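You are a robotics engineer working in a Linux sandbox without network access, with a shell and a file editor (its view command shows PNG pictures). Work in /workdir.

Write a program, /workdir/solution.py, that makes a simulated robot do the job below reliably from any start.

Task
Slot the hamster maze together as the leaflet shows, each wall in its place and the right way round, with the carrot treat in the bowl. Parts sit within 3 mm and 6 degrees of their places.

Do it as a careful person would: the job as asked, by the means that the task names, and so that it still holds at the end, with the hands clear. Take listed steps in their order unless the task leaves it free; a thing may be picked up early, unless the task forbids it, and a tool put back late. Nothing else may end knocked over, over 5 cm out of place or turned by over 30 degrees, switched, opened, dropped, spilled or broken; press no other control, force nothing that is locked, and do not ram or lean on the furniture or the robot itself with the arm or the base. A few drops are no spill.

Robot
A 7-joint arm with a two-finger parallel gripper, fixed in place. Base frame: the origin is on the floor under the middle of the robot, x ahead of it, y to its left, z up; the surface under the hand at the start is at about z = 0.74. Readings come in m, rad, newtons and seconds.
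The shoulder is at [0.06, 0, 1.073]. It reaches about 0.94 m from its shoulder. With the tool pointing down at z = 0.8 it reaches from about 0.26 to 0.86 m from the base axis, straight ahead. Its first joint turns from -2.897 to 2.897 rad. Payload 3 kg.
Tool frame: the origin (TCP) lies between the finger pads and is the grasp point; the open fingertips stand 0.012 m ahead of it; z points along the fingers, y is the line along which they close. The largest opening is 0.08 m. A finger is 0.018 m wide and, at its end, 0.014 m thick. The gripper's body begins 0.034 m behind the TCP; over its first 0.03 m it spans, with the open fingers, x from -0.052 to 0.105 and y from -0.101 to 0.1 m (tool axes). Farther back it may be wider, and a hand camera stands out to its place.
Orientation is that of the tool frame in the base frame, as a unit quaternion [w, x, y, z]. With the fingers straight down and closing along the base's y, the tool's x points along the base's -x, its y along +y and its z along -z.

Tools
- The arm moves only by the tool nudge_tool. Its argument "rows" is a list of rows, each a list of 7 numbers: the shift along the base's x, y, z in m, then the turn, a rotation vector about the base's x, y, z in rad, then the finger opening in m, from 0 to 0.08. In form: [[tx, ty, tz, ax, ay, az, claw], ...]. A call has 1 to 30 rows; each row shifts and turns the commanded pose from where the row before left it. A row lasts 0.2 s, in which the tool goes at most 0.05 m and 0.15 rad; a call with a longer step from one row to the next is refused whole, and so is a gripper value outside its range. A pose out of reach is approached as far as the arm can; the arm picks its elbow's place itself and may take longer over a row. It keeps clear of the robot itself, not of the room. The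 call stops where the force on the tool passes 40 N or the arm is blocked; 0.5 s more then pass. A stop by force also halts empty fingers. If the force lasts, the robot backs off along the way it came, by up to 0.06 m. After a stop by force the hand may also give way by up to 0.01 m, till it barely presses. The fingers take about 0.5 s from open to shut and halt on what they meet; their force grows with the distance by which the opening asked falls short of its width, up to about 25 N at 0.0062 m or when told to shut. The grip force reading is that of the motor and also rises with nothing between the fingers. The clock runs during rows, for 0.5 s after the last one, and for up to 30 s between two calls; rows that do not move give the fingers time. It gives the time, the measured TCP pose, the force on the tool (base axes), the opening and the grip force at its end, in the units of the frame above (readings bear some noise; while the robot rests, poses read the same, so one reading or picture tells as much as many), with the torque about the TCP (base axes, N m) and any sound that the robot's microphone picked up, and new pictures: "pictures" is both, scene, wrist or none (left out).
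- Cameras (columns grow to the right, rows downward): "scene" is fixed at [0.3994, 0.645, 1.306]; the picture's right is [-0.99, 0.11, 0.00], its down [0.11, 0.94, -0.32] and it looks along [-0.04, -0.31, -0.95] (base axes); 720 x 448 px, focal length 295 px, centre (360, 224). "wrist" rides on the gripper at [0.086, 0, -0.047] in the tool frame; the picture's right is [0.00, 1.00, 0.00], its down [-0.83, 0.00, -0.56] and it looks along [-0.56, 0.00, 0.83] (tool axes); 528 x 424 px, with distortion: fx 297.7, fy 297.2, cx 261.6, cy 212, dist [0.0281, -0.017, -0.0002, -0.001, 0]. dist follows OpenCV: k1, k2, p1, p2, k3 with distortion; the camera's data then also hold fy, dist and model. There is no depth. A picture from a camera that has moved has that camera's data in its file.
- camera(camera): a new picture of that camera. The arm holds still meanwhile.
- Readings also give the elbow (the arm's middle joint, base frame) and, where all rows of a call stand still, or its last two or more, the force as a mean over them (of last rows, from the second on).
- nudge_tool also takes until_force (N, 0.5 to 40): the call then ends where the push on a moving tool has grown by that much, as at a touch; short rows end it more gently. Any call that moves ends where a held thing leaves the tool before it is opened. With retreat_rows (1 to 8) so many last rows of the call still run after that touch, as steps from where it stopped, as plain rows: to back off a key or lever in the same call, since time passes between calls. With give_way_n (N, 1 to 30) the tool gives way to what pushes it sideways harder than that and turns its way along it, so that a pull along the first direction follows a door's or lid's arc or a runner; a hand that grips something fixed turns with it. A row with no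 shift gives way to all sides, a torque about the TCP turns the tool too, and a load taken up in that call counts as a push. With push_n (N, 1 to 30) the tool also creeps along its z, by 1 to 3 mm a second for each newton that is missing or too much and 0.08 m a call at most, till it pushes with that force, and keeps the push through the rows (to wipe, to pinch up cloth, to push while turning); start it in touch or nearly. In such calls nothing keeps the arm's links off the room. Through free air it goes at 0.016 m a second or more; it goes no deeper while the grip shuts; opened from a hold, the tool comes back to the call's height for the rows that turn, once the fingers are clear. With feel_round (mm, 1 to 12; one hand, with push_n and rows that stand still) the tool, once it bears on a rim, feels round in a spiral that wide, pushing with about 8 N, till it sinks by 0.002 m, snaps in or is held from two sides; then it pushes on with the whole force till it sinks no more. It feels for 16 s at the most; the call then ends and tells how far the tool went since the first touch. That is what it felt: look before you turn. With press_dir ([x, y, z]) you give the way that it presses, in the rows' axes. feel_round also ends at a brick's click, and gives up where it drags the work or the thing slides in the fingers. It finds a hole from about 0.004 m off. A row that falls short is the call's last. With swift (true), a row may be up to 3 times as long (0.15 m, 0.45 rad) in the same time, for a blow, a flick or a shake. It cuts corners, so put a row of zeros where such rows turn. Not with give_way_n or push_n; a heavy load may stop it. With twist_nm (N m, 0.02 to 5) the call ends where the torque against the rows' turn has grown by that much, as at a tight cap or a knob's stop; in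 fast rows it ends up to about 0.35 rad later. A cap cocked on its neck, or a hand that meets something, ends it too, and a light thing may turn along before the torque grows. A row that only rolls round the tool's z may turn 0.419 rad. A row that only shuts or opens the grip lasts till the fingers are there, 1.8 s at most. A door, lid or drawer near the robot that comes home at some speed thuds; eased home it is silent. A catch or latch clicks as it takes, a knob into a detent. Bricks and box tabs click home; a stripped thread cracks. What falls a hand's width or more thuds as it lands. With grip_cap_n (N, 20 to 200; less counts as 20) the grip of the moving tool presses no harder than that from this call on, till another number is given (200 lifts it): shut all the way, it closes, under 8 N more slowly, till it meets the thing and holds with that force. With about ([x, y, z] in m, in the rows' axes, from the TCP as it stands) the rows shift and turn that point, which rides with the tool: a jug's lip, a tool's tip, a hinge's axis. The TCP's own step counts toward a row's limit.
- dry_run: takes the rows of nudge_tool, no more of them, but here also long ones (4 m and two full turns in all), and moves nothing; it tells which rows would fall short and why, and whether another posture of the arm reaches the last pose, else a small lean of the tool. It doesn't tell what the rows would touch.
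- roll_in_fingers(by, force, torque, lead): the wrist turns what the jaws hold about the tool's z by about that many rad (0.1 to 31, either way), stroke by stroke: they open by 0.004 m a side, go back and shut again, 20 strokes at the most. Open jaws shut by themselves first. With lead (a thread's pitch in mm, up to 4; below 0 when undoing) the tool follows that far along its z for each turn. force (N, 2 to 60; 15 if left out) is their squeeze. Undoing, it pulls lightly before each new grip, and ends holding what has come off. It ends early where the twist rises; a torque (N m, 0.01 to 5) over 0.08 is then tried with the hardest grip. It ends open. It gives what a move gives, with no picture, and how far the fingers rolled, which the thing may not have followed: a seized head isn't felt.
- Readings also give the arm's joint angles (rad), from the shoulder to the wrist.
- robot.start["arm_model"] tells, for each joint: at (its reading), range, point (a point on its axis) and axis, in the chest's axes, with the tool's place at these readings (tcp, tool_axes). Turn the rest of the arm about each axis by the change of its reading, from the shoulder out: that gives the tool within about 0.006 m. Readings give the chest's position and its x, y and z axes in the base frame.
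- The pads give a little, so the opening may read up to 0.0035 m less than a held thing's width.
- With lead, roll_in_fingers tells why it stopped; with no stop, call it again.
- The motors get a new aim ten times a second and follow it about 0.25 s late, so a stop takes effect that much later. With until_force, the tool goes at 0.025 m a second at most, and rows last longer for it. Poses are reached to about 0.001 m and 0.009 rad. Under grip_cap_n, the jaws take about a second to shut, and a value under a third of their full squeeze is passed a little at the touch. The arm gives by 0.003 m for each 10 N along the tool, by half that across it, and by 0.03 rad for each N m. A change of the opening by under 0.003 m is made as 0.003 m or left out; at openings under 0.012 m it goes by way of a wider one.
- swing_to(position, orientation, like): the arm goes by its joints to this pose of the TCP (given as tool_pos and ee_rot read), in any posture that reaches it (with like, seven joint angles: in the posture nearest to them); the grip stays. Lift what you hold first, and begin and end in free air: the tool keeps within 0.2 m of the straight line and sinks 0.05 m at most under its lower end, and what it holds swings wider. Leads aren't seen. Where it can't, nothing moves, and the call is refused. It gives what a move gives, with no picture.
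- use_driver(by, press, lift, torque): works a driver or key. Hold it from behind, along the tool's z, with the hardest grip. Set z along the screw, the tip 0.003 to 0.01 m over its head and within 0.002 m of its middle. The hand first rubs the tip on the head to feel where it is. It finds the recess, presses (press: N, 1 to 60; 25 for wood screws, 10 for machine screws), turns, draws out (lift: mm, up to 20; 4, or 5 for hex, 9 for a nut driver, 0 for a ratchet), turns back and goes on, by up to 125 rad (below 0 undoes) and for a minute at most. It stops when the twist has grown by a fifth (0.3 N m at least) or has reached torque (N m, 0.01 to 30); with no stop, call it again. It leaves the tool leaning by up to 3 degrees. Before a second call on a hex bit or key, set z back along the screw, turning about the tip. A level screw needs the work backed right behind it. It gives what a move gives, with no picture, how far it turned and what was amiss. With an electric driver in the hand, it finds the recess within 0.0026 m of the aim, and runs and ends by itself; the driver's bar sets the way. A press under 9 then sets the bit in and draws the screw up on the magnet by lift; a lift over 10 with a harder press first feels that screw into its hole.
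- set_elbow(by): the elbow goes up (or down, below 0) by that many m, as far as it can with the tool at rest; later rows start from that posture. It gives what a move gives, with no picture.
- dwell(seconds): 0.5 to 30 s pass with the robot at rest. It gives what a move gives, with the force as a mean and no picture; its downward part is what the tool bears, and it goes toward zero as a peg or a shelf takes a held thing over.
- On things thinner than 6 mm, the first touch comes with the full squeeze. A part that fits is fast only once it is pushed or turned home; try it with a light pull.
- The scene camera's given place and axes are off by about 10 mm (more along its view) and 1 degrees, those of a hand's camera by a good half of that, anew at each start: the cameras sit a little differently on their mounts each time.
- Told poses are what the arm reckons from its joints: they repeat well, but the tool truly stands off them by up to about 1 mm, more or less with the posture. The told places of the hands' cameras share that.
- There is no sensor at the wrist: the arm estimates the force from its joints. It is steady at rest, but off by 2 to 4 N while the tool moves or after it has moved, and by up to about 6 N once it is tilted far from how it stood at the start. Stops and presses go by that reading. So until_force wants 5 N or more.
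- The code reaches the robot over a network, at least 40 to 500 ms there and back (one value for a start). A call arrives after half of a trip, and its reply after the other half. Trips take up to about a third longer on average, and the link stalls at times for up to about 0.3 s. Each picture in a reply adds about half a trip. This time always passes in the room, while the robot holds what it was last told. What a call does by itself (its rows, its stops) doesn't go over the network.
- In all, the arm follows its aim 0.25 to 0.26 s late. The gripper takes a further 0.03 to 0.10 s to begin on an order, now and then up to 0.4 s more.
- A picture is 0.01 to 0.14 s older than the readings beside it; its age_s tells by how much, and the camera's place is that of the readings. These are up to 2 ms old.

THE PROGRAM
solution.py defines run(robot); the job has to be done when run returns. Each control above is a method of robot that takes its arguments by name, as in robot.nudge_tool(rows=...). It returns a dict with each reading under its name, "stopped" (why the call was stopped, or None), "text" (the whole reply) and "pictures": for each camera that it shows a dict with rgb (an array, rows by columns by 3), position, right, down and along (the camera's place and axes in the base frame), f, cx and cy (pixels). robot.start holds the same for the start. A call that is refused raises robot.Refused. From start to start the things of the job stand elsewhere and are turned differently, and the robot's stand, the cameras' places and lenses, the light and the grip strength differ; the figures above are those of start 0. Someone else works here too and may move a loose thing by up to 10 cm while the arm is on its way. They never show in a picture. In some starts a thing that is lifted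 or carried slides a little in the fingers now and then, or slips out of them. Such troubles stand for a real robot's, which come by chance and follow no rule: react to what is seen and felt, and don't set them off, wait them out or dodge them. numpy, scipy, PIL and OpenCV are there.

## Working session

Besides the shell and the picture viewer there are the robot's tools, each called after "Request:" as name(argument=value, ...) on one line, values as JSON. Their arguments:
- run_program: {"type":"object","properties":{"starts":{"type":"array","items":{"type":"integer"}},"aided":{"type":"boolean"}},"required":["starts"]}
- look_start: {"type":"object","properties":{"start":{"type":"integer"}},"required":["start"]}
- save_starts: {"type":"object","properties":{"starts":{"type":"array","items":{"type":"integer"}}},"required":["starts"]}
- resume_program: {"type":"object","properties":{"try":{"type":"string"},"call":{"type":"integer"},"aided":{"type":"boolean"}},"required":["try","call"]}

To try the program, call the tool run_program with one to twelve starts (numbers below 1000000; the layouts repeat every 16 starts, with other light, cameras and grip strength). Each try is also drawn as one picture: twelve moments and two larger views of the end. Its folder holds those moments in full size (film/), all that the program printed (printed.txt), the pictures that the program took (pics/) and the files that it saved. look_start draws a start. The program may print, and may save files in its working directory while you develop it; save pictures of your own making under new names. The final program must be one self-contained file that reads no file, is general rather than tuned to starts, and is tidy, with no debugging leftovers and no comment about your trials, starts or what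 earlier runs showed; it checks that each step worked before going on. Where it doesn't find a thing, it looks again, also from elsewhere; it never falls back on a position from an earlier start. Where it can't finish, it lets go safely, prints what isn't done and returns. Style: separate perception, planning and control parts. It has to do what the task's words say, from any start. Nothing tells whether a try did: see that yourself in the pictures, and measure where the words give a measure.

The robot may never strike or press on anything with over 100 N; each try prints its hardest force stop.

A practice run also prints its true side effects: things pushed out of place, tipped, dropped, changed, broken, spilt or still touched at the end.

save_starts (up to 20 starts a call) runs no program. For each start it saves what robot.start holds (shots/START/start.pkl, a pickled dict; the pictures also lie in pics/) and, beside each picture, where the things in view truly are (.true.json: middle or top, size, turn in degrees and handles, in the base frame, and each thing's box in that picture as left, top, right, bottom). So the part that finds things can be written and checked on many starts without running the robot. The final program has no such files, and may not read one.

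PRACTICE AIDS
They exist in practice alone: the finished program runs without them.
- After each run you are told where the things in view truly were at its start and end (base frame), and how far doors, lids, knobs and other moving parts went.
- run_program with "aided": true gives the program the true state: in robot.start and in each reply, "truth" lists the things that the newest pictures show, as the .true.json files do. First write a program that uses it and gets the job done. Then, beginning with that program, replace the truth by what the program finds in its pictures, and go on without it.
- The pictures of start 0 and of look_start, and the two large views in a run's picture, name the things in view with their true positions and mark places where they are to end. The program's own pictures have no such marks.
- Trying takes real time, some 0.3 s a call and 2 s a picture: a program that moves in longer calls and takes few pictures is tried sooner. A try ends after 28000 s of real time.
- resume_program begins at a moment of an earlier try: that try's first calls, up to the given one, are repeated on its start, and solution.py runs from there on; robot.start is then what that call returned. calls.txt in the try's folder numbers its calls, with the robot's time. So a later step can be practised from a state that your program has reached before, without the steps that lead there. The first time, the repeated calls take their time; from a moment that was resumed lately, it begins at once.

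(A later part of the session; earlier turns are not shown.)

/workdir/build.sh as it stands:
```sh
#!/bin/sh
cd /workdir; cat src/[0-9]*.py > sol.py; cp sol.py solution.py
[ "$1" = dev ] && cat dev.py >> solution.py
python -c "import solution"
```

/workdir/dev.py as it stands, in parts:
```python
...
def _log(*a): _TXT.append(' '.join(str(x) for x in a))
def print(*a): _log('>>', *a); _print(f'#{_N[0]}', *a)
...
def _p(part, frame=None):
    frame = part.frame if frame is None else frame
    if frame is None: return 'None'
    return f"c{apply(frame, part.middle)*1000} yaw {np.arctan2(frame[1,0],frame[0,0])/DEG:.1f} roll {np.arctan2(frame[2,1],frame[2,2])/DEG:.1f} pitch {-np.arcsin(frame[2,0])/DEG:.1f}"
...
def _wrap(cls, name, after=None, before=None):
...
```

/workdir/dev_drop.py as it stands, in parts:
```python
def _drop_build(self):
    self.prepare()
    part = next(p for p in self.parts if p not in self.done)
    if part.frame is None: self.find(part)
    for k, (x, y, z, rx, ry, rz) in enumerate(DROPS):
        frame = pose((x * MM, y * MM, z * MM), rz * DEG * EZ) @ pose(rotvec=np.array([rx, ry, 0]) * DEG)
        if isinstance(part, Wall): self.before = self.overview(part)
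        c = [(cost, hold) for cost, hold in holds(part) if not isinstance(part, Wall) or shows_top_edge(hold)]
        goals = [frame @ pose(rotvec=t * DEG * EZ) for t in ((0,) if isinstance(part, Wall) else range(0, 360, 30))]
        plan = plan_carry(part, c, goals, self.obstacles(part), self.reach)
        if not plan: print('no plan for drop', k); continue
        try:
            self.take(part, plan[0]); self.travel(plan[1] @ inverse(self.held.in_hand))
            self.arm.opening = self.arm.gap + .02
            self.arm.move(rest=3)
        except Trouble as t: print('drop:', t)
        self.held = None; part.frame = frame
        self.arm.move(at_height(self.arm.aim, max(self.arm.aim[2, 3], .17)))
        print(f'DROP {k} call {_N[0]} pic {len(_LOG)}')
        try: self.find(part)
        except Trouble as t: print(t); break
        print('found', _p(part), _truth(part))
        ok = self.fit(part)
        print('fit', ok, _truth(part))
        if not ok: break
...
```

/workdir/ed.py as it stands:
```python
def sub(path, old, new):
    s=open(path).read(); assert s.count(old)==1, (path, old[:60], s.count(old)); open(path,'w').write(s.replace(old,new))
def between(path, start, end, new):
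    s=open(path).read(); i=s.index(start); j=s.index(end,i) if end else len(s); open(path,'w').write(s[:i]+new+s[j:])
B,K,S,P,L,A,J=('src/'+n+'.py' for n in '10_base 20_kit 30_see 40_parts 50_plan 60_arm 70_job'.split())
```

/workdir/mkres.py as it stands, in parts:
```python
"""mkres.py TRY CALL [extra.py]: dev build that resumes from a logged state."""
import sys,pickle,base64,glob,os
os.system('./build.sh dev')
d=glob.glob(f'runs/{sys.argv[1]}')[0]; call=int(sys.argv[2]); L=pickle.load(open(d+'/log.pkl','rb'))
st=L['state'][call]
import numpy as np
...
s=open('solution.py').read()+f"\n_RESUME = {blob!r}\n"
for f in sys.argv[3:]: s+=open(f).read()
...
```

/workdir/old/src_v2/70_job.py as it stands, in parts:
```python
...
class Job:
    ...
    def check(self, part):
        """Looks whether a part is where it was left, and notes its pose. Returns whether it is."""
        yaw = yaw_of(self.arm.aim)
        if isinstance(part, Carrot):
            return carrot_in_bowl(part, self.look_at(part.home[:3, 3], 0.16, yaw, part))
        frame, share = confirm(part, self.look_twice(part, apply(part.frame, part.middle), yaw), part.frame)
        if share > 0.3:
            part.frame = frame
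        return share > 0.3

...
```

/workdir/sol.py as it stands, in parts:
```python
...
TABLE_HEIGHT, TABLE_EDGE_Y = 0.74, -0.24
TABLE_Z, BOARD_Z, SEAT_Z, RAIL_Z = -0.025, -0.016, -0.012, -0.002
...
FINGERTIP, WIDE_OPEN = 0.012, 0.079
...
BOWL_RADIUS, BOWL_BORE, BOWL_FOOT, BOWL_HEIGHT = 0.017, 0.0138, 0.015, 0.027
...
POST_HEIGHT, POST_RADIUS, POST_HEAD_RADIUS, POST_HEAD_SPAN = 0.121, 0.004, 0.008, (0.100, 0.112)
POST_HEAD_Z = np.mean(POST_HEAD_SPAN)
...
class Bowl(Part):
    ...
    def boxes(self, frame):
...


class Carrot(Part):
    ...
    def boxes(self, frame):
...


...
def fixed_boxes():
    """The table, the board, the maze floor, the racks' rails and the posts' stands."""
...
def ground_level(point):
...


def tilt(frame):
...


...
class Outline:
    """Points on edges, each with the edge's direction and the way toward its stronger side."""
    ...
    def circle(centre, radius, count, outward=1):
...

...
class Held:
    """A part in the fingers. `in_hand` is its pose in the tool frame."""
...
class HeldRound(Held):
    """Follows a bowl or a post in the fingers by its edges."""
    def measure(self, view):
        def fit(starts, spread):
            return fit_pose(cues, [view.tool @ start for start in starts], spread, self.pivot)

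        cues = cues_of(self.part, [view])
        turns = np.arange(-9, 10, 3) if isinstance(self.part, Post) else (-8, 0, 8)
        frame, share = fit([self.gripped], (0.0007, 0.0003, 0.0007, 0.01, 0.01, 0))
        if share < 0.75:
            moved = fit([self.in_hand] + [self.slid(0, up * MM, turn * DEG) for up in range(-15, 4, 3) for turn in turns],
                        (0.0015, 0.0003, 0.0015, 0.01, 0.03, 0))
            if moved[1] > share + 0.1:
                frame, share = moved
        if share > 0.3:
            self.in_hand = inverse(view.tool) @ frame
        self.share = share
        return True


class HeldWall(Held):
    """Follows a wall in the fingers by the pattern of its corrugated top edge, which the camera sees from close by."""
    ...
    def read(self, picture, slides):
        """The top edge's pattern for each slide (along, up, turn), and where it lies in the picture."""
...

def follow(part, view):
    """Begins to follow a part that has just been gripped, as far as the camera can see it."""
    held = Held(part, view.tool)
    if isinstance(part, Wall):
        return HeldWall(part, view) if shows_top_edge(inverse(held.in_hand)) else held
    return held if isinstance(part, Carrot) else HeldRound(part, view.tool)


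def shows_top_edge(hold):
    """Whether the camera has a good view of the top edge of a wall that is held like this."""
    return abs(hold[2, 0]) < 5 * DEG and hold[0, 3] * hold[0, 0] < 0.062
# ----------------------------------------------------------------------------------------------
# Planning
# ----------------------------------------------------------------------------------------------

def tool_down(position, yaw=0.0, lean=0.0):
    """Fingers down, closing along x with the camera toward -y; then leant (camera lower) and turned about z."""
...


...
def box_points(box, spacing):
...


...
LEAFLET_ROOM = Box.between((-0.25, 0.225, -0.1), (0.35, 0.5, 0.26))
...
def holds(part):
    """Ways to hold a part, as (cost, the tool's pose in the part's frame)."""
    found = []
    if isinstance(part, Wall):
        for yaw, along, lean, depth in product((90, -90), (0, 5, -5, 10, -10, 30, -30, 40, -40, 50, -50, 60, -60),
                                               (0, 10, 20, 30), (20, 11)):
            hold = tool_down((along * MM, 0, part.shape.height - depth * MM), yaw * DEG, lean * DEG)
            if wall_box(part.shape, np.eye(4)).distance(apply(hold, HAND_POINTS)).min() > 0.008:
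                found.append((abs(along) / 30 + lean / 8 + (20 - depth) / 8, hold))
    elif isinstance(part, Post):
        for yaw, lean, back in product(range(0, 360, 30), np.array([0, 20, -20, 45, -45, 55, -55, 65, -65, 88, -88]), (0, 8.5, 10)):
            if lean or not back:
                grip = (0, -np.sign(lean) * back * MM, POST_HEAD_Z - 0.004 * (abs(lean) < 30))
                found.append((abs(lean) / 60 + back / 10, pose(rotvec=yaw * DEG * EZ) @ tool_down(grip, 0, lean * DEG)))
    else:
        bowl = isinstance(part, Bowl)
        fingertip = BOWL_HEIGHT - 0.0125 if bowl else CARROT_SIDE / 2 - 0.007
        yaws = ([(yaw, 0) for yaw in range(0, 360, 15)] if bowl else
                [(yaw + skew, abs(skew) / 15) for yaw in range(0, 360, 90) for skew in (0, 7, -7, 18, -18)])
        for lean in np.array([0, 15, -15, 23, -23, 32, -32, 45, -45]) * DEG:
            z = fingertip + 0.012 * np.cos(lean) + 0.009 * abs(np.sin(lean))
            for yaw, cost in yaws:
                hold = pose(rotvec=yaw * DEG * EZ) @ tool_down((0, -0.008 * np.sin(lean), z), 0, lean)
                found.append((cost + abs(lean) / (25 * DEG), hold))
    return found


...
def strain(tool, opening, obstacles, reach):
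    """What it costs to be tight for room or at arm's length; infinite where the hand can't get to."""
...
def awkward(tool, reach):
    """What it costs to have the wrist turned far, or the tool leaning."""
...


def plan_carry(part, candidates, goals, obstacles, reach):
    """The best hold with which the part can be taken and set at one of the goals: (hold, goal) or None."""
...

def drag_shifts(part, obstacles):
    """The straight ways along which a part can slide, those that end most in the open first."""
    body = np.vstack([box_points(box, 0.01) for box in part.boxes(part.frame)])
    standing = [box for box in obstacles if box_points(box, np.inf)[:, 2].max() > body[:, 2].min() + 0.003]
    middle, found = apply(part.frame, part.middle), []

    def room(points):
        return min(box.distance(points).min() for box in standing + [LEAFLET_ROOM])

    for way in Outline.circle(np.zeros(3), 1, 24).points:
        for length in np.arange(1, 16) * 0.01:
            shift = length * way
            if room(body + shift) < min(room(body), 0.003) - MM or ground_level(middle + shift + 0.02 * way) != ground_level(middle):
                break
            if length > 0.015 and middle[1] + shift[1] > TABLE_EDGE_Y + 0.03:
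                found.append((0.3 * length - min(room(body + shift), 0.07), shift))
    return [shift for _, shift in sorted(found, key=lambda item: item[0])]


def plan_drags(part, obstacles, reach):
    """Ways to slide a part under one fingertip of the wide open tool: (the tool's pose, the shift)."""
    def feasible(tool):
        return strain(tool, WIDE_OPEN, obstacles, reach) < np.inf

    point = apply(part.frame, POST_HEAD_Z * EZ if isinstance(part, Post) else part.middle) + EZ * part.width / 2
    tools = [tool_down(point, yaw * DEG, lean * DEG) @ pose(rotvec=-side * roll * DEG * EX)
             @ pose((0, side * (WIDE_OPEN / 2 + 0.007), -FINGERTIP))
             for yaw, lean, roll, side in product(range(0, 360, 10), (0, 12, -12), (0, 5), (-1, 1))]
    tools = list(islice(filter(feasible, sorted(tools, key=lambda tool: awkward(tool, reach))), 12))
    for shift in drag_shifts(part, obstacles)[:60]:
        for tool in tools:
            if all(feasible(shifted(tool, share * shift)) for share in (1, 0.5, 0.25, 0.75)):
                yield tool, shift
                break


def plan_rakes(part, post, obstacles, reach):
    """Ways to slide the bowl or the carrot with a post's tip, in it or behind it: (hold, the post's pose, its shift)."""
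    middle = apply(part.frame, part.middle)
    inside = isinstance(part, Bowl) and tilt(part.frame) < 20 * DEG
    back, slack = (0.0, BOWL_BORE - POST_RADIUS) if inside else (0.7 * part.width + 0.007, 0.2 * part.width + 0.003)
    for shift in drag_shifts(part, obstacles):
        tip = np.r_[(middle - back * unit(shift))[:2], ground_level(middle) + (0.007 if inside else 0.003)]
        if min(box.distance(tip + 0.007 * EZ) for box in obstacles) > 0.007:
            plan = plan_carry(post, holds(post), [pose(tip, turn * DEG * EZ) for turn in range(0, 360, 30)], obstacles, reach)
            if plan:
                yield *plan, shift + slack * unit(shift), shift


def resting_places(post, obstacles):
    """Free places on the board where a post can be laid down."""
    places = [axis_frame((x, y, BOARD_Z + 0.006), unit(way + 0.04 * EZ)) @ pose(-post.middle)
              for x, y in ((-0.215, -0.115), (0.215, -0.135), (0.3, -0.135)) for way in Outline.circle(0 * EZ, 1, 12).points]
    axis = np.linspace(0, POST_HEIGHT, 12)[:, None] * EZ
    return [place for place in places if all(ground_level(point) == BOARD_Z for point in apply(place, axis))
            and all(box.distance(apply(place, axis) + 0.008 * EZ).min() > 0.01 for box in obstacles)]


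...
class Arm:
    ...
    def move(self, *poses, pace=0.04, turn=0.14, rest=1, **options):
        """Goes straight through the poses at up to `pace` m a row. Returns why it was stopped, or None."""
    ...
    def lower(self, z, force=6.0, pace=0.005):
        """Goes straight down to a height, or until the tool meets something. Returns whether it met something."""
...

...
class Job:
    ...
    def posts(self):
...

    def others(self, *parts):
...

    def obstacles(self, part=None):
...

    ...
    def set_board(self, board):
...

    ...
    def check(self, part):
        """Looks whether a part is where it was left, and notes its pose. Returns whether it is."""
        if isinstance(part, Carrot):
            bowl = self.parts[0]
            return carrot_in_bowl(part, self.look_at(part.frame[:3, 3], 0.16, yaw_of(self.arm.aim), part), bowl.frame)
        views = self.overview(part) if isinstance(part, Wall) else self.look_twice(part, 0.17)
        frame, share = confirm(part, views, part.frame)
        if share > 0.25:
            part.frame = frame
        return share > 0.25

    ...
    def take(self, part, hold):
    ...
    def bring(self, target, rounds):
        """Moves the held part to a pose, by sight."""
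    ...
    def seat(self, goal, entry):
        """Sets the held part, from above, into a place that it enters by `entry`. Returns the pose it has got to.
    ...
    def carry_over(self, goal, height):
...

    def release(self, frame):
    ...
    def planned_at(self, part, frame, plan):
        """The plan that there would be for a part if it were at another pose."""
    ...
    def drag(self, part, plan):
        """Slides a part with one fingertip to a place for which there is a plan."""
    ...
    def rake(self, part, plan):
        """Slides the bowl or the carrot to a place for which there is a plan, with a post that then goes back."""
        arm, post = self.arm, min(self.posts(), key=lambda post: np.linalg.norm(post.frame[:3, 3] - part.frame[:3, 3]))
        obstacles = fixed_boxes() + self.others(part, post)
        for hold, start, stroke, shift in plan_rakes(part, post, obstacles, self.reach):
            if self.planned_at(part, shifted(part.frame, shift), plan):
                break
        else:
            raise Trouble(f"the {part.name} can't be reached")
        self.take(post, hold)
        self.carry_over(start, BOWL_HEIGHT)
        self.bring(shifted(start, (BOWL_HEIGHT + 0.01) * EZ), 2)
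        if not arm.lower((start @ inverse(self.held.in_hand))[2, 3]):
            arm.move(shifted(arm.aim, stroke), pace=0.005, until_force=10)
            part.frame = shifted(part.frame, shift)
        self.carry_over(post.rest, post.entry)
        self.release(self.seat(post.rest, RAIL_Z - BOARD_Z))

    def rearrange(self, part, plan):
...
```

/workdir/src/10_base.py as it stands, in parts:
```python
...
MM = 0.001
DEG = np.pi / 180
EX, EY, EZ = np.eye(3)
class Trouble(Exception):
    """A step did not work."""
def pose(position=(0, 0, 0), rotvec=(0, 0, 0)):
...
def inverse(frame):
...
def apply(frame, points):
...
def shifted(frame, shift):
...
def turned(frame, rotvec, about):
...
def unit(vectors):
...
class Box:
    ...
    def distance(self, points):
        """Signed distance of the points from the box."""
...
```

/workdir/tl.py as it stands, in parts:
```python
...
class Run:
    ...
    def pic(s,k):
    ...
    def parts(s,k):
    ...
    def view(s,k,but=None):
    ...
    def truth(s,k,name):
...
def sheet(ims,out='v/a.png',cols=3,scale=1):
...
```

```bash
cd /workdir && cut -c1-190 runs/017_start28/log.txt | awk '/DROP 0/{f=1} f' | grep -v "^   #" | grep -v "^ found" | head -70
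```

```text
>> DROP 0 call 272 pic 2
 locate pic9 0.60 c[-291.8  -96.3   -9.6] yaw 52.9 roll 86.5 pitch -0.0
>> found c[-291.8  -96.3   -9.6] yaw 52.9 roll 86.5 pitch -0.0 TRUE c[-291.5  -96.5  -10.2] yaw 46 tilt 88 z[-22.   3.]
== red post (call 288)
 take c[-291.8  -96.3   -9.6] yaw 52.9 roll 86.5 pitch -0.0 hold [  0.  10. 106.] lean -55 TRUE c[-291.5  -96.5  -10.2] yaw 46 tilt 88 z[-22.   3.]
  pic12 measure 0.35 True slid [-0.7 -1.9  9.9] [0.7 3.6 1. ]
  sight c[  94.1 -107.5   85.3] yaw -165.0 roll -1.6 pitch 3.7 TRUE c[  89.6 -109.2   92.2] yaw 30 tilt 1 z[ 31. 153.]
  pic13 measure 0.36 True slid [-1.1  1.1 -5.9] [-0.2 -2.6 -0.3]
  sight c[  84.4 -111.8   74.2] yaw -165.0 roll 1.6 pitch -6.0 TRUE c[  85.4 -110.6   72.2] yaw 30 tilt 5 z[ 11. 133.]
  pic14 measure 0.46 True slid [-4.4  0.2 -5.9] [ 0.1 -3.6  0.1]
  sight c[  88.7 -108.1   61.7] yaw -165.0 roll -0.4 pitch -1.2 TRUE c[  91.  -106.4   62.2] yaw 30 tilt 1 z[  1. 123.]
  rises [11.3 11.3]
  pic15 measure 0.45 True slid [-4.4  0.8 -6.1] [-0.1 -3.7 -0.2]
  sight c[  90.3 -109.9   68.7] yaw -165.0 roll 0.3 pitch -0.4 TRUE c[  91.7 -108.5   69.2] yaw 30 tilt 2 z[  8. 130.]
  pic16 measure 0.43 True slid [-2.9  0.9 -6.3] [-0.2 -3.4 -0.2]
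  sight c[  90.1 -108.5   66.1] yaw -165.1 roll 0.1 pitch 0.6 TRUE c[  91.7 -107.1   65.2] yaw 30 tilt 2 z[  4. 126.]
  pic17 measure 0.36 True slid [-5.  -2.2 -4.2] [ 0.7 -3.1  1.1]
  sight c[  90.4 -107.5   61.5] yaw -165.0 roll -1.6 pitch 0.4 TRUE c[  92.4 -107.8   63.2] yaw 30 tilt 2 z[  3. 124.]
  rises [10. 10.]
  pic18 measure 0.46 True slid [-7.5 -1.9 -5.6] [ 0.7 -4.5  1. ]
  sight c[  88.7 -109.9   66.5] yaw -165.0 roll 0.1 pitch -1.6 TRUE c[  91.  -109.2   70.2] yaw 30 tilt 2 z[  9. 131.]
  pic19 measure 0.44 True slid [-7.9 -2.4 -5.4] [ 0.8 -4.5  1.2]
  sight c[  89.8 -109.1   64.7] yaw -165.0 roll -0.5 pitch -0.1 TRUE c[  92.4 -109.2   68.2] yaw 30 tilt 3 z[  7. 129.]
  pic20 measure 0.41 True slid [-7.5 -1.1 -5.6] [ 0.4 -4.5  0.6]
  sight c[  90.3 -110.    65.1] yaw -165.0 roll 0.9 pitch 0.2 TRUE c[  92.4 -109.2   68.2] yaw 30 tilt 3 z[  7. 129.]
  rises [8.6 8.6]
  pic21 measure 0.43 True slid [-10.6  -2.4  -1.1] [ 0.8 -3.2  1.2]
  sight c[  91.8 -109.2   63.8] yaw -165.0 roll -0.5 pitch 1.2 TRUE c[  93.2 -109.9   72.2] yaw 30 tilt 2 z[ 11. 133.]
  pic22 measure 0.41 True slid [-5.  -1.4 -5.3] [ 0.5 -3.7  0.7]
  sight c[  89.3 -108.5   71.4] yaw -165.0 roll 0.2 pitch -0.4 TRUE c[  90.3 -108.5   73.2] yaw 30 tilt 1 z[ 12. 133.]
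  pic23 measure 0.46 True slid [-16.   -1.2   2.7] [ 0.4 -3.   0.5]
  sight c[  90.3 -108.6   50.5] yaw -165.0 roll 0.6 pitch 0.8 TRUE c[  91.7 -108.5   65.2] yaw 30 tilt 2 z[  5. 126.]
  rises [-3.4 -3.4]
 confirm pic25 red post 0.73 c[  92.5 -106.7   49.1] yaw -165.0 roll 1.9 pitch -2.7 TRUE c[  92.5 -106.4   49.2] yaw 36 tilt 3 z[-12. 109.]
 take c[  92.5 -106.7   49.1] yaw -165.0 roll 1.9 pitch -2.7 hold [  0.   0. 102.] lean -0 TRUE c[  92.5 -106.4   49.2] yaw 36 tilt 3 z[-12. 109.]
  pic28 measure 0.80 True slid [-0.3 -0.2 -0.2] [ 0.2 -0.2  0. ]
  sight c[  89.9 -109.    91. ] yaw 120.0 roll -0.3 pitch -0.0 TRUE c[  90.3 -108.5   91.2] yaw 51 tilt 0 z[ 30. 152.]
  pic29 measure 0.88 True slid [-0.3 -0.2 -0.2] [ 0.3 -0.2  0. ]
  sight c[  90.  -108.1   64.4] yaw 120.0 roll 0.1 pitch -0.3 TRUE c[  89.6 -107.8   64.2] yaw 51 tilt 0 z[  4. 125.]
  pic30 measure 0.81 True slid [-0.3 -0.2 -0.2] [ 0.3 -0.2  0. ]
  sight c[  90.1 -109.4   64.5] yaw 120.0 roll -0.1 pitch 0.4 TRUE c[  90.3 -108.5   64.2] yaw 51 tilt 0 z[  4. 125.]
  rises [0.1 0.1]
 confirm pic32 red post 0.71 c[  90.  -109.    48.8] yaw 120.0 roll 0.1 pitch -0.2 TRUE c[  90.3 -108.5   48.2] yaw 51 tilt 0 z[-12. 109.]
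>> fit True TRUE c[  90.3 -108.5   48.2] yaw 51 tilt 0 z[-12. 109.]
 take c[  90.  -109.    48.8] yaw 120.0 roll 0.1 pitch -0.2 hold [  0.   0. 102.] lean -0 TRUE c[  90.3 -108.5   48.2] yaw 51 tilt 0 z[-12. 109.]
>> DROP 1 call 367 pic 35
 locate pic38 0.67 c[-163.   -58.6   -9.5] yaw 15.8 roll 86.5 pitch -0.0
>> found c[-163.   -58.6   -9.5] yaw 15.8 roll 86.5 pitch -0.0 TRUE c[-162.8  -58.1  -10.1] yaw 14 tilt 88 z[-23.   4.]
== red post (call 375)
 drag c[-163.   -58.6   -9.5] yaw 15.8 roll 86.5 pitch -0.0
 dragged c[-151.3 -107.1   -9.5] yaw 15.8 roll 86.5 pitch -0.0
 locate pic42 0.64 c[-187.2  -70.7   -1.3] yaw 38.0 roll 94.9 pitch -0.0
 drag c[-187.2  -70.7   -1.3] yaw 38.0 roll 94.9 pitch -0.0
 dragged c[-187.1 -149.9   -1.3] yaw 38.0 roll 94.9 pitch -0.0
 locate pic46 0.64 c[-202.9  -83.3   -9.5] yaw 56.8 roll 86.1 pitch -0.0
 drag c[-202.9  -83.3   -9.5] yaw 56.8 roll 86.1 pitch -0.0
 dragged c[-186.2 -150.4   -9.5] yaw 56.8 roll 86.1 pitch -0.0
 locate pic50 0.66 c[-215.2 -109.6   -9.4] yaw 78.9 roll 86.7 pitch -0.0
 drag c[-215.2 -109.6   -9.4] yaw 78.9 roll 86.7 pitch -0.0
 dragged c[-216.3 -130.4   -9.4] yaw 78.9 roll 86.7 pitch -0.0
 locate pic54 0.60 c[-217.5 -119.6   -9.9] yaw 80.8 roll 86.6 pitch -0.0
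 take c[-217.5 -119.6   -9.9] yaw 80.8 roll 86.6 pitch -0.0 hold [  0.  10. 106.] lean -88 TRUE c[-216.5 -120.4  -10.1] yaw -100 tilt 88 z[-23.   4.]
 locate pic60 0.68 c[ 215.6 -135.5   -9.3] yaw 58.7 roll 88.0 pitch -0.0
 take c[ 215.6 -135.5   -9.3] yaw 58.7 roll 88.0 pitch -0.0 hold [  0.  10. 106.] lean -55 TRUE c[ 216.3 -135.1   -9.7] yaw -123 tilt 88 z[-23.   4.]
  pic63 measure 0.41 True slid [-6.6 -2.5 -3.4] [ 0.7 -2.9  1.1]
  sight c[  85.6 -109.8   87. ] yaw -164.9 roll -1.6 pitch -3.1 TRUE c[  89.6 -109.2   91.2] yaw -108 tilt 0 z[ 30. 152.]
  pic64 measure 0.37 True slid [ -5.1  -1.  -10.8] [ 0.3 -5.9  0.5]
  sight c[  87.6 -110.5   69.6] yaw -165.1 roll 1.1 pitch -3.2 TRUE c[  93.9 -109.2   69.2] yaw -108 tilt 3 z[  8. 130.]
  pic65 measure 0.44 True slid [-5.7 -0.5 -9.5] [ 0.1 -5.5  0.2]
  sight c[  90.6 -109.1   63.2] yaw -165.0 roll 0.2 pitch 0.7 TRUE c[  96.  -107.1   64.2] yaw -108 tilt 7 z[  2. 125.]
```

```bash
cd /workdir && cat > t_x.py <<'E'
from tl import *
R=Run('017_start28'); ims=[]
for k in (11,12,42,46):
    ims.append(R.pic(k).rgb)
sheet(ims,cols=2)
E
python t_x.py; cut -c1-190 runs/017_start28/log.txt | grep -A8 " drag c" | head -9;  cut -c1-190 runs/017_start28/log.txt | grep -B22 -A3 "no longer" | grep -v "^   #"
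```

```text
 drag c[-163.   -58.6   -9.5] yaw 15.8 roll 86.5 pitch -0.0
   #376 nudge t619 at[-146.  -148.1   37.7] off[-1.   0.4 -0.3] [-0.3  0.1 -0.1] F[-1.3  0.4  0.7] gap 79.4 q3 0.52 
   #377 nudge t621 at[-146.4 -147.5   11.8] off[-1.3  1.   6.8] [-0.1  0.1 -0.1] F[-0.1 -1.   0.8] gap 79.4 q3 0.46 TOUCH
   #378 nudge t626 at[-133.3 -197.    -2.6] off[  0.1  -1.3 -14.4] [ 0.4 -0.   0.2] F[-0.9  2.9  5.3] gap 79.4 q3 0.39  heard: thud
   #379 nudge t628 at[-133.  -198.2   25.7] off[ 0.3 -1.1 -1.7] [-0.4  0.  -0.2] F[-2.2  1.1 -2.5] gap 79.4 q3 0.47 
 dragged c[-151.3 -107.1   -9.5] yaw 15.8 roll 86.5 pitch -0.0
   #380 nudge t632 at[-273.4 -218.   231.6] off[-0.4 -0.8 -1.7] [-0.2  0.3  0. ] F[-2.  -0.  -1.2] gap 79.4 q3 0.79 
   #381 set_e t633 at[-273.4 -218.   231.6] off[-0.4 -0.8 -1.7] [-0.2  0.3  0. ] F[-2.  -0.  -1.2] gap 79.4 q3 0.79  out of reach, approached as far as the arm can: row 1
   #383 nudge t636 at[-167.2 -218.3  232.1] off[-0.2 -1.1 -1.2] [ 0.1  0.3 -0.1] F[-1.7 -0.4 -1. ] gap 79.4 q3 0.38 
  rises [11.4 11.4]
  pic66 measure 0.48 True slid [-6.6  2.4 -6.9] [-0.5 -4.3 -0.8]
  sight c[  90.9 -110.2   66.6] yaw -165.0 roll 1.2 pitch 1.2 TRUE c[  95.3 -107.8   69.2] yaw -108 tilt 6 z[  8. 130.]
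  pic67 measure 0.44 True slid [-1.9  0.4 -5.6] [-0.  -2.4 -0. ]
  sight c[  91.3 -107.3   67.6] yaw -165.1 roll -0.8 pitch 1.8 TRUE c[  94.6 -105.6   67.2] yaw -108 tilt 5 z[  6. 128.]
  pic68 measure 0.38 True slid [-11.5  -2.3  -5.3] [ 0.8 -5.   1.2]
  sight c[  87.5 -108.6   56.8] yaw -165.0 roll -1.6 pitch -2.4 TRUE c[  93.2 -107.1   64.2] yaw -108 tilt 3 z[  3. 125.]
  rises [4.2 4.2]
 confirm pic70 red post 0.28 c[  87.2 -106.1   59.4] yaw -164.9 roll 3.6 pitch 3.2 TRUE c[  68.5 -112.1    6.2] yaw -84 tilt 88 z[-7. 20.]
 take c[  87.2 -106.1   59.4] yaw -164.9 roll 3.6 pitch 3.2 hold [  0.   0. 102.] lean -0 TRUE c[  68.5 -112.1    6.2] yaw -84 tilt 88 z[-7. 20.]
>> red post: the red post is no longer where it was
```

View /workdir/v/a.png

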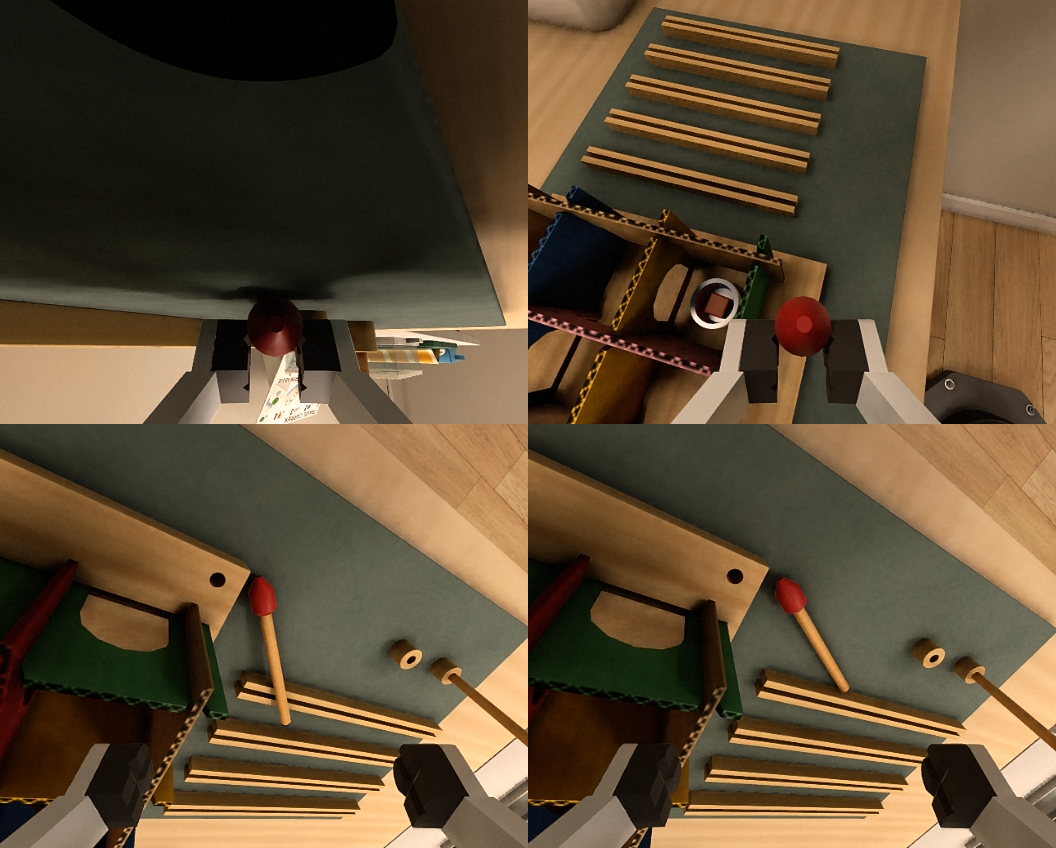

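```bash
cd /workdir && python - <<'E'
import glob,re,numpy as np
D={}
for f in glob.glob('runs/01[23]*/log.txt'):
    for l in open(f):
        m=re.match(r' confirm pic\d+ (.*?) (\d\.\d\d) ',l)
        if m: D.setdefault(m[1].replace('red post','post').replace('green post','post'),[]).append(float(m[2]))
        m=re.match(r' locate pic\d+ (\d\.\d\d) ',l)
        if m: D.setdefault('locate',[]).append(float(m[1]))
for k,v in D.items(): print(k,len(v),np.sort(v)[:6],np.median(v))
E
python - <<'E'
import sys; sys.path.insert(0,'/workdir')
import os; os.chdir('/workdir')
from ed import *
between(P,'def follow(part, view):',None,'''def follow(part, view):
    """Begins to follow a part that has just been gripped, as far as the camera can see it."""
    held = Held(part, view.tool)
    if isinstance(part, Carrot) or not in_sight(part, inverse(held.in_hand)):
        return held
    return HeldWall(part, view) if isinstance(part, Wall) else HeldRound(part, view.tool)


def in_sight(part, hold):
    """Whether the camera has a good view of a wall's top edge or a post's shaft, when the part is held like this."""
    if isinstance(part, Wall):
        return abs(hold[2, 0]) < 5 * DEG and hold[0, 3] * hold[0, 0] < 0.062
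    return not isinstance(part, Post) or hold[2, 0] < 5 * DEG


''')
sub(J,'if not isinstance(part, Wall) or shows_top_edge(hold)]','if in_sight(part, hold)]')
between(L,'def drag_shifts(','def plan_drags(','''def drag_shifts(part, obstacles):
    """The straight ways along which a part can slide, those that end most in the open first."""
    body = np.vstack([box_points(box, 0.01) for box in part.boxes(part.frame)])
    standing = [box for box in obstacles if box_points(box, np.inf)[:, 2].max() > body[:, 2].min() + 0.005]
    middle, found = apply(part.frame, part.middle), []

    def room(shift):
        return min(box.distance(body + shift).min() for box in standing + [LEAFLET_ROOM])

    for way in Outline.circle(np.zeros(3), 1, 24).points:
        for length in np.arange(1, 16) * 0.01:
            shift = length * way
            if room(shift) < min(room(0), 0.003) - MM or middle[1] + shift[1] < min(middle[1], TABLE_EDGE_Y + 0.07):
                break
            drop = ground_level(middle) - ground_level(middle + shift + 0.02 * way)
            found.append((0.3 * length + 2 * abs(drop) - min(room(shift), 0.07), shift))
    return [shift for _, shift in sorted(found, key=lambda item: item[0]) if np.linalg.norm(shift) > 0.015]


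''')
sub(L,'point = apply(part.frame, POST_HEAD_Z * EZ if isinstance(part, Post) else part.middle) + EZ * part.width / 2','point = apply(part.frame, part.middle) + EZ * part.width / 2')
between(L,'def plan_rakes(','def resting_places(','''def plan_rakes(part, post, obstacles, reach):
    """Ways to slide a small part with a post's tip, in it or behind it: (hold, the post's pose, its stroke, the shift)."""
    point = apply(part.frame, 0.8 * POST_HEIGHT * EZ if isinstance(part, Post) else part.middle)
    inside = isinstance(part, Bowl) and tilt(part.frame) < 20 * DEG
    back, slack = (0.0, BOWL_BORE - POST_RADIUS) if inside else (0.7 * part.width + 0.006, 0.2 * part.width + 0.002)
    for shift in drag_shifts(part, obstacles):
        tip, stroke = point - back * unit(shift) - 0.006 * EZ, shift + slack * unit(shift)
        path = np.linspace(tip, tip + stroke, 20) + POST_RADIUS * EZ
        room = min([box.distance(path).min() for box in obstacles]
                   + [box.distance(path[0]) for box in part.boxes(part.frame) if not inside])
        if room > POST_RADIUS + 0.0007:
            upright = [(cost, hold) for cost, hold in holds(post) if cost == 0]
            plan = plan_carry(post, upright, [pose(tip, turn * DEG * EZ) for turn in range(0, 360, 30)], obstacles, reach)
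            if plan:
                yield *plan, stroke, shift


''')
sub(J,'''        """Slides the bowl or the carrot to a place for which there is a plan, with a post that then goes back."""
        arm, post = self.arm, min(self.posts(), key=lambda post: np.linalg.norm(post.frame[:3, 3] - part.frame[:3, 3]))
''','''        """Slides a small part to a place for which there is a plan, with a post that then goes back where it was."""
        arm = self.arm
        post = min((post for post in self.posts() if post is not part),
                   key=lambda post: np.linalg.norm(post.frame[:3, 3] - part.frame[:3, 3]))
''')
sub(J,'''        elif isinstance(part, Post):
            self.drag(part, plan)
''','')
sub(J,'''        self.release(self.seat(post.rest, RAIL_Z - BOARD_Z))
''','''        self.release(self.seat(post.rest, post.entry + 0.002))
''')
sub('dev_drop.py','if not isinstance(part, Wall) or shows_top_edge(hold)]','if in_sight(part, hold)]')
E
cd /workdir; ./build.sh dev; cat > t_x.py <<'E'
from tl import *
L=pickle.load(open('runs/017_start28/log.pkl','rb')); R=Run('017_start28')
class Rb: start={**pickle.load(open('shots/12/start.pkl','rb')),**L['start']}
J=Job(Rb); J.survey=R.sv; J.set_board(R.sv.board)
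for call in (375,max(L['state'])):
  for p,(f,r,d) in zip(J.parts,L['state'][call]['frames']): p.frame=f
  b,g=J.parts[-2:]; t=time.time(); print(apply(b.frame,[0*EZ,.106*EZ])*1000)
  ob=J.obstacles(b)
  places=[p for p in resting_places(b,ob) if J.planned_at(b,p,J.plan_home)]; print(len(places),time.time()-t)
  plan=lambda post: plan_carry(post,holds(post),places,ob,J.reach)
  for h,T,st,s in islice(plan_rakes(b,g,fixed_boxes()+J.others(b,g),J.reach),5): print(round(time.time()-t,1),s*1000,T[:3,3]*1000,J.planned_at(b,shifted(b.frame,s),plan) is not None)
E
python t_x.py
```

```text
locate 56 [0.25 0.28 0.33 0.33 0.36 0.38] 0.715
bowl 18 [0.61 0.65 0.65 0.66 0.67 0.68] 0.715
blue long wall 18 [0.58 0.63 0.63 0.64 0.66 0.66] 0.7
brown long wall 18 [0.59 0.6  0.62 0.62 0.62 0.69] 0.73
green long wall 18 [0.4  0.46 0.47 0.53 0.56 0.58] 0.59
yellow long wall 18 [0.57 0.57 0.58 0.58 0.59 0.59] 0.635
white cross wall 18 [0.52 0.6  0.6  0.61 0.61 0.62] 0.635
red cross wall 18 [0.33 0.54 0.54 0.55 0.57 0.59] 0.625
brown cross wall 35 [0.49 0.5  0.51 0.52 0.55 0.56] 0.62
pink cross wall 17 [0.41 0.53 0.53 0.56 0.57 0.57] 0.59
post 37 [0.31 0.46 0.47 0.52 0.53 0.54] 0.62
[[-179.43   -0.43  -13.17]
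 [-150.69 -102.26   -6.76]]
11 4.211169242858887
[[ 128.2  -103.92    4.8 ]
 [  23.31 -118.78    8.57]]
11 4.203321933746338
4.4 [ 49.5 -49.5   0. ] [  20.25 -105.33    2.24] False
5.3 [ 25.  -43.3   0. ] [  23.81 -102.59    2.24] False
6.2 [ 42.43 -42.43   0.  ] [  20.25 -105.33    2.24] False
7.0 [-25.  -43.3   0. ] [  41.01 -102.59    2.24] False
7.8 [-49.5 -49.5   0. ] [  44.58 -105.33    2.24] False
```

```bash
cd /workdir && python - <<'E'
from ed import *
between(L,'def drag_shifts(','def resting_places(','''def slides(part, obstacles):
    """The ways in which a part can be slid, as lists of poses, those that end most in the open first.

    A lying post swings about its tip; other parts go straight.
    """
    def room(frame):
        return min(box.distance(apply(frame, body)).min() for box in standing + [LEAFLET_ROOM])

    if isinstance(part, Post):
        ways = [[turned(part.frame, side * turn * DEG * EZ, part.frame[:3, 3]) for turn in range(0, 100, 10)] for side in (-1, 1)]
    else:
        ways = [[shifted(part.frame, length * MM * way) for length in range(0, 160, 10)] for way in Outline.circle(0 * EZ, 1, 24).points]
    box = part.boxes(np.eye(4))[-1]
    body, start, found = box_points(box, 0.01), (part.frame @ box.frame)[:3, 3], []
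    standing = [box for box in obstacles if box_points(box, np.inf)[:, 2].max() > apply(part.frame, body)[:, 2].min() + 0.005]
    for way in ways:
        for count, frame in enumerate(way[1:], 2):
            end = apply(frame, body).mean(axis=0)
            if room(frame) < min(room(part.frame), 0.003) - MM or end[1] < min(start[1], TABLE_EDGE_Y + 0.04):
                break
            drop = ground_level(start) - ground_level(end + 0.02 * unit(end - start))
            found.append((0.3 * np.linalg.norm(end - start) + abs(drop) - min(room(frame), 0.07), way[:count]))
    return [way for _, way in sorted(found, key=lambda item: item[0]) if len(way) > 2]


def plan_rakes(part, post, obstacles, reach):
    """Ways to slide a small part with a post's tip, in it or behind it: (hold, the post's poses, where the part ends)."""
    inside = isinstance(part, Bowl) and tilt(part.frame) < 20 * DEG
    contacts, radius = (np.outer((0.09, 0.07), EZ), POST_RADIUS) if isinstance(part, Post) else ([part.middle], 0.6 * part.width)
    upright = [(cost, hold) for cost, hold in holds(post) if cost == 0]
    for way, contact in product(slides(part, obstacles), contacts):
        points = np.array([apply(frame, contact) for frame in way])
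        back = np.full(len(way), POST_RADIUS - BOWL_BORE if inside else POST_RADIUS + radius)
        back[0] = 0 if inside else back[0] + 0.0025
        tips = points - back[:, None] * unit(np.gradient(points, axis=0)) - min(radius / 2, 0.006) * EZ
        if min(box.distance(tips + POST_RADIUS * EZ).min() for box in obstacles) > POST_RADIUS + 0.0007:
            plan = plan_carry(post, upright, [pose(tips[0], turn * DEG * EZ) for turn in range(0, 360, 30)], obstacles, reach)
            if plan:
                yield plan[0], [shifted(plan[1], tip - tips[0]) for tip in tips], way[-1]


def plan_drags(part, obstacles, reach):
    """Ways to slide a part under one fingertip of the wide open tool: (the tool's pose, the shift)."""
    def feasible(tool):
        return strain(tool, WIDE_OPEN, obstacles, reach) < np.inf

    point = apply(part.frame, part.middle) + EZ * part.width / 2
    tools = [tool_down(point, yaw * DEG, lean * DEG) @ pose(rotvec=-side * roll * DEG * EX)
             @ pose((0, side * (WIDE_OPEN / 2 + 0.007), -FINGERTIP))
             for yaw, lean, roll, side in product(range(0, 360, 10), (0, 12, -12), (0, 5), (-1, 1))]
    tools = list(islice(filter(feasible, sorted(tools, key=lambda tool: awkward(tool, reach))), 12))
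    for way in slides(part, obstacles)[:60]:
        shift = way[-1][:3, 3] - way[0][:3, 3]
        for tool in tools:
            if all(feasible(shifted(tool, share * shift)) for share in (1, 0.5, 0.25, 0.75)):
                yield tool, shift
                break


''')
between(J,'        for hold, start, stroke, shift in plan_rakes','        self.carry_over(post.rest','''        rakes = list(islice(plan_rakes(part, post, obstacles, self.reach), 12))
        if not rakes:
            raise Trouble(f"the {part.name} can't be reached")
        hold, way, end = next((rake for rake in rakes if self.planned_at(part, rake[2], plan)), rakes[0])
        self.take(post, hold)
        self.carry_over(way[0], BOWL_HEIGHT)
        self.bring(shifted(way[0], (BOWL_HEIGHT + 0.01) * EZ), 2)
        if not arm.lower((way[0] @ inverse(self.held.in_hand))[2, 3]):
            arm.move(*(shifted(arm.aim, frame[:3, 3] - way[0][:3, 3]) for frame in way[1:]), pace=0.03, until_force=7)
            part.frame = end
''')
sub(J,'return share > 0.25','return share > 0.3'); sub(J,'if share > 0.25:','if share > 0.3:')
s=open('t_x.py').read()
s=s[:s.index('  for h,T,st,s')]+"  for h,W,e in islice(plan_rakes(b,g,fixed_boxes()+J.others(b,g),J.reach),5): print(round(time.time()-t,1),W[0][:3,3]*1000,W[-1][:3,3]*1000,apply(e,.106*EZ)*1000,J.planned_at(b,e,plan) is not None)\n"
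open('t_x.py','w').write(s)
E
./build.sh dev; python t_x.py
```

```text
[[-179.43   -0.43  -13.17]
 [-150.69 -102.26   -6.76]]
11 4.244025468826294
4.3 [-150.13  -65.72  -10.94] [-188.72  -69.44  -10.94] [-205.45 -102.99   -6.76] True
4.9 [-150.13  -65.72  -10.94] [-176.59  -70.01  -10.94] [-187.25 -105.95   -6.76] True
5.5 [-150.13  -65.72  -10.94] [-200.56  -66.78  -10.94] [-222.87  -96.91   -6.76] True
6.4 [-150.13  -65.72  -10.94] [-211.76  -62.11  -10.94] [-238.96  -87.91   -6.76] True
7.1 [-150.13  -65.72  -10.94] [-221.98  -55.55  -10.94] [-253.24  -76.24   -6.76] False
[[ 128.2  -103.92    4.8 ]
 [  23.31 -118.78    8.57]]
11 4.279470443725586
4.3 [  36.77 -106.31    6.  ] [  45.69 -138.87    6.  ] [  34.72 -153.76    8.57] False
5.1 [  56.56 -103.51    5.29] [  63.33 -129.47    5.29] [  34.72 -153.76    8.57] False
5.9 [  36.77 -106.31    6.  ] [  53.01 -152.67    6.  ] [  44.79 -169.23    8.57] True
6.8 [  56.56 -103.51    5.29] [  68.75 -140.35    5.29] [  44.79 -169.23    8.57] True
7.8 [  36.77 -106.31    6.  ] [  62.62 -164.98    6.  ] [  57.4  -182.72    8.57] True
```

```bash
cd /workdir && cat >> dev.py <<'E'
_wrap(Job, 'rake', lambda self, r, part, plan: _log(' raked', _p(part)), before=lambda self, part, plan: _log(' rake', _p(part)))
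E
cat > d1.py <<'E'
DROPS = [(-200, -10, 100, 4, 2, 0), (-95, -10, 100, -3, 3, 0), (-30, -10, 100, -4, -4, 0), (30, 10, 100, 2, -4, 0), (80,-104,3,0,-8,0), (-250,30,100,4,0,0)]
E
python mkres.py 013_start28 261 dev_drop.py d1.py
```

```text
013_start28 [1, 1, 1, 1, 1, 1, 1, 1, 1, 1, 1, 0, 0]
```

Request:
resume_program(try="013_start28", call=261, aided=true)

```text
start 28: the program ran to its end; ended at 744 s after 191 calls; force stops 0; side effects: none; picture: runs/018_start28/film.png
truly, at the start (base frame, m): green long wall middle [0.353, 0.602, 0.79], turned -45.0 degrees; yellow long wall middle [0.424, 0.672, 0.79], turned -45.0 degrees; blue long wall middle [0.317, 0.566, 0.79], turned -45.0 degrees; brown long wall middle [0.388, 0.637, 0.79], turned -45.0 degrees; brown cross wall middle [0.733, 0.228, 0.784], turned -45.0 degrees; red cross wall middle [0.797, 0.165, 0.784], turned -45.0 degrees; white cross wall middle [0.701, 0.26, 0.784], turned -45.0 degrees; pink cross wall middle [0.765, 0.197, 0.784], turned -45.0 degrees; brown cross wall middle [0.829, 0.133, 0.784], turned -45.0 degrees; green marker post middle [0.228, 0.557, 0.809], turned -45.0 degrees; red marker post middle [0.27, 0.515, 0.809], turned -45.0 degrees; treat bowl middle [0.329, 0.421, 0.762], turned -71.0 degrees; carrot treat middle [0.537, 0.176, 0.756], turned 49.0 degrees; maze floor middle [0.559, 0.38, 0.757], turned -45.0 degrees; hamster maze work board middle [0.535, 0.384, 0.752], turned -45.0 degrees
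truly, at the end (base frame, m): green long wall middle [0.503, 0.324, 0.794], turned -45.0 degrees; yellow long wall middle [0.546, 0.367, 0.794], turned -45.0 degrees; blue long wall middle [0.589, 0.409, 0.794], turned -45.0 degrees; brown long wall middle [0.631, 0.451, 0.794], turned -45.0 degrees; brown cross wall middle [0.483, 0.473, 0.8], turned -45.0 degrees; red cross wall middle [0.525, 0.431, 0.8], turned -45.0 degrees; white cross wall middle [0.568, 0.388, 0.8], turned -45.0 degrees; pink cross wall middle [0.61, 0.346, 0.8], turned -45.0 degrees; brown cross wall middle [0.652, 0.303, 0.8], turned -45.0 degrees; green marker post middle [0.228, 0.557, 0.809], turned -42.0 degrees; red marker post middle [0.515, 0.451, 0.811], turned -99.0 degrees; maze floor middle [0.559, 0.38, 0.757], turned -45.0 degrees; hamster maze work board middle [0.535, 0.384, 0.752], turned -45.0 degrees; leaflet middle [0.772, 0.631, 0.873], turned -48.0 degrees
#272 DROP 0 call 272 pic 2
#280 found c[-170.9  -66.4   -1. ] yaw 23.1 roll 96.5 pitch -0.0 TRUE c[-170.6  -67.3   -1.1] yaw 33 tilt 98 z[-20.  18.]
#389 fit True TRUE c[  90.3 -108.5   48.2] yaw 41 tilt 0 z[-12. 109.]
#399 DROP 1 call 399 pic 45
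#452 the red post was not found
#452 Not in place: red post, green post.
calls [172] pics 71 real 373
```

```bash
cd /workdir && cut -c1-190 runs/018_start28/log.txt | awk '/DROP 0/{f=1} f' | grep -v "^   #" | grep -v "^ found\|measure" | head -50; cat > t_x.py <<'E'
from tl import *
R=Run('018_start28'); ims=[]
for k in (45,46,47,48): ims.append(R.pic(k).rgb)
sheet(ims,cols=2); print([ (k,t['c'],t['tilt']) for k in range(45,71) for t in R.truth(k,'red marker')][:3])
E
python t_x.py
```

```text
>> DROP 0 call 272 pic 2
 locate pic5 0.64 c[-170.9  -66.4   -1. ] yaw 23.1 roll 96.5 pitch -0.0
>> found c[-170.9  -66.4   -1. ] yaw 23.1 roll 96.5 pitch -0.0 TRUE c[-170.6  -67.3   -1.1] yaw 33 tilt 98 z[-20.  18.]
== red post (call 280)
 rake c[-170.9  -66.4   -1. ] yaw 23.1 roll 96.5 pitch -0.0
 take c[-360.  -109.    44.5] yaw 0.0 roll 0.0 pitch -0.0 hold [  0.   0. 102.] lean -0 TRUE c[-359.4 -109.4   43.8] yaw 0 tilt 0 z[-16. 105.]
  sight c[-149.7  -90.1  112.8] yaw 150.0 roll -0.2 pitch -0.2 TRUE c[-149.5  -89.8  113. ] yaw 2 tilt 0 z[ 52. 173.]
  sight c[-150.   -89.7   91.2] yaw 150.0 roll -0.3 pitch 0.1 TRUE c[-149.4  -89.9   91. ] yaw 2 tilt 0 z[ 31. 152.]
  sight c[-361.4 -108.2   86.3] yaw 150.0 roll -0.1 pitch -0.1 TRUE c[-360.1 -108.7   86.8] yaw 3 tilt 0 z[ 26. 147.]
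  sight c[-359.5 -109.7   62.3] yaw 150.0 roll -0.0 pitch -0.4 TRUE c[-358.7 -110.1   62.8] yaw 3 tilt 0 z[  2. 123.]
  sight c[-359.9 -109.5   62.2] yaw 150.0 roll -0.2 pitch 0.1 TRUE c[-359.4 -110.8   62.8] yaw 3 tilt 0 z[  2. 123.]
  rises [15.6 15.6]
  sight c[-359.9 -109.9   66. ] yaw 150.0 roll 0.2 pitch 0.7 TRUE c[-359.4 -110.8   65.8] yaw 3 tilt 1 z[  6. 127.]
  sight c[-359.8 -109.8   62.5] yaw 150.0 roll 0.0 pitch -0.0 TRUE c[-359.4 -110.8   62.8] yaw 3 tilt 0 z[  2. 123.]
  rises [-0.3 -0.3]
 raked c[-201.7  -70.7   -1. ] yaw -6.9 roll 96.5 pitch -0.0
 locate pic18 0.62 c[-208.8  -80.3   -2.1] yaw 12.5 roll 94.8 pitch -0.0
 rake c[-208.8  -80.3   -2.1] yaw 12.5 roll 94.8 pitch -0.0
 take c[-360.  -109.7   43.9] yaw 150.0 roll -0.0 pitch -0.0 hold [  0.   0. 102.] lean -0 TRUE c[-359.4 -109.4   44.8] yaw 3 tilt 0 z[-16. 105.]
  sight c[-191.  -108.4  110.5] yaw 149.9 roll -0.0 pitch 0.2 TRUE c[-190.4 -108.3  110.9] yaw 3 tilt 0 z[ 50. 171.]
  sight c[-191.8 -107.2   91.1] yaw 150.0 roll -0.0 pitch 0.2 TRUE c[-191.1 -107.6   91.9] yaw 3 tilt 0 z[ 31. 152.]
  sight c[-359.  -109.4   86.2] yaw 150.4 roll -0.0 pitch -0.4 TRUE c[-357.3 -110.1   86.8] yaw 4 tilt 1 z[ 26. 147.]
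  sight c[-359.8 -109.6   61.8] yaw 149.9 roll -0.1 pitch -0.0 TRUE c[-358.7 -110.1   61.8] yaw 3 tilt 0 z[  2. 123.]
  rises [-0.3 -0.3]
 raked c[-229.7  -81.2   -2.1] yaw -7.5 roll 94.8 pitch -0.0
 locate pic28 0.59 c[-235.1  -84.1   -2.3] yaw 3.7 roll 94.8 pitch -0.0
 take c[-235.1  -84.1   -2.3] yaw 3.7 roll 94.8 pitch -0.0 hold [  0.    8.5 106. ] lean 65 TRUE c[-234.2  -84.4   -2.1] yaw 182 tilt 97 z[-19.  14.]
  sight c[  90.5 -108.9   90.8] yaw 120.1 roll 0.5 pitch 0.9 TRUE c[  90.3 -108.5   91.2] yaw 41 tilt 2 z[ 31. 152.]
  sight c[  90.1 -109.3   64.1] yaw 120.1 roll -0.1 pitch 0.1 TRUE c[  89.6 -109.2   65.2] yaw 41 tilt 1 z[  4. 126.]
  sight c[  89.8 -108.9   65.5] yaw 119.6 roll -0.1 pitch 0.7 TRUE c[  89.6 -107.8   65.2] yaw 41 tilt 0 z[  5. 126.]
  rises [-0.2 -0.2]
 confirm pic35 red post 0.66 c[  89.1 -106.4   48.9] yaw 120.0 roll 0.6 pitch 2.4 TRUE c[  89.6 -106.4   49.2] yaw 41 tilt 3 z[-12. 109.]
 take c[  89.1 -106.4   48.9] yaw 120.0 roll 0.6 pitch 2.4 hold [  0.   0. 102.] lean -0 TRUE c[  89.6 -106.4   49.2] yaw 41 tilt 3 z[-12. 109.]
  sight c[  90.2 -110.    90.1] yaw 120.1 roll -0.5 pitch -0.0 TRUE c[  90.3 -109.9   90.2] yaw 41 tilt 0 z[ 29. 150.]
  sight c[  89.6 -108.9   64.2] yaw 120.1 roll 0.3 pitch 0.2 TRUE c[  90.3 -108.5   64.2] yaw 41 tilt 0 z[  4. 125.]
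  sight c[  89.6 -108.7   64.2] yaw 119.6 roll 0.0 pitch -0.2 TRUE c[  90.3 -108.5   64.2] yaw 41 tilt 0 z[  4. 125.]
  rises [0.1 0.1]
 confirm pic42 red post 0.65 c[  90.1 -109.    48.7] yaw 120.0 roll 0.0 pitch -0.1 TRUE c[  90.3 -108.5   48.2] yaw 41 tilt 0 z[-12. 109.]
>> fit True TRUE c[  90.3 -108.5   48.2] yaw 41 tilt 0 z[-12. 109.]
 take c[  90.1 -109.    48.7] yaw 120.0 roll 0.0 pitch -0.1 hold [  0.   0. 102.] lean -0 TRUE c[  90.3 -108.5   48.2] yaw 41 tilt 0 z[-12. 109.]
>> DROP 1 call 399 pic 45
 locate pic56 0.26 c[-30.8  12.4  50.4] yaw 45.0 roll 29.0 pitch -0.0
 locate pic58 0.26 c[62.8 -9.9 67.1] yaw 2.1 roll 94.1 pitch -0.0
 locate pic70 0.27 c[83.6 45.2 79.3] yaw -159.0 roll 103.4 pitch -0.0
>> the red post was not found
>> Not in place: red post, green post.
[(45, array([-81.73,  19.16,  46.  ]), 43), (46, array([-81.73,  19.16,  46.  ]), 43), (47, array([-81.73,  19.16,  46.  ]), 43)]
```

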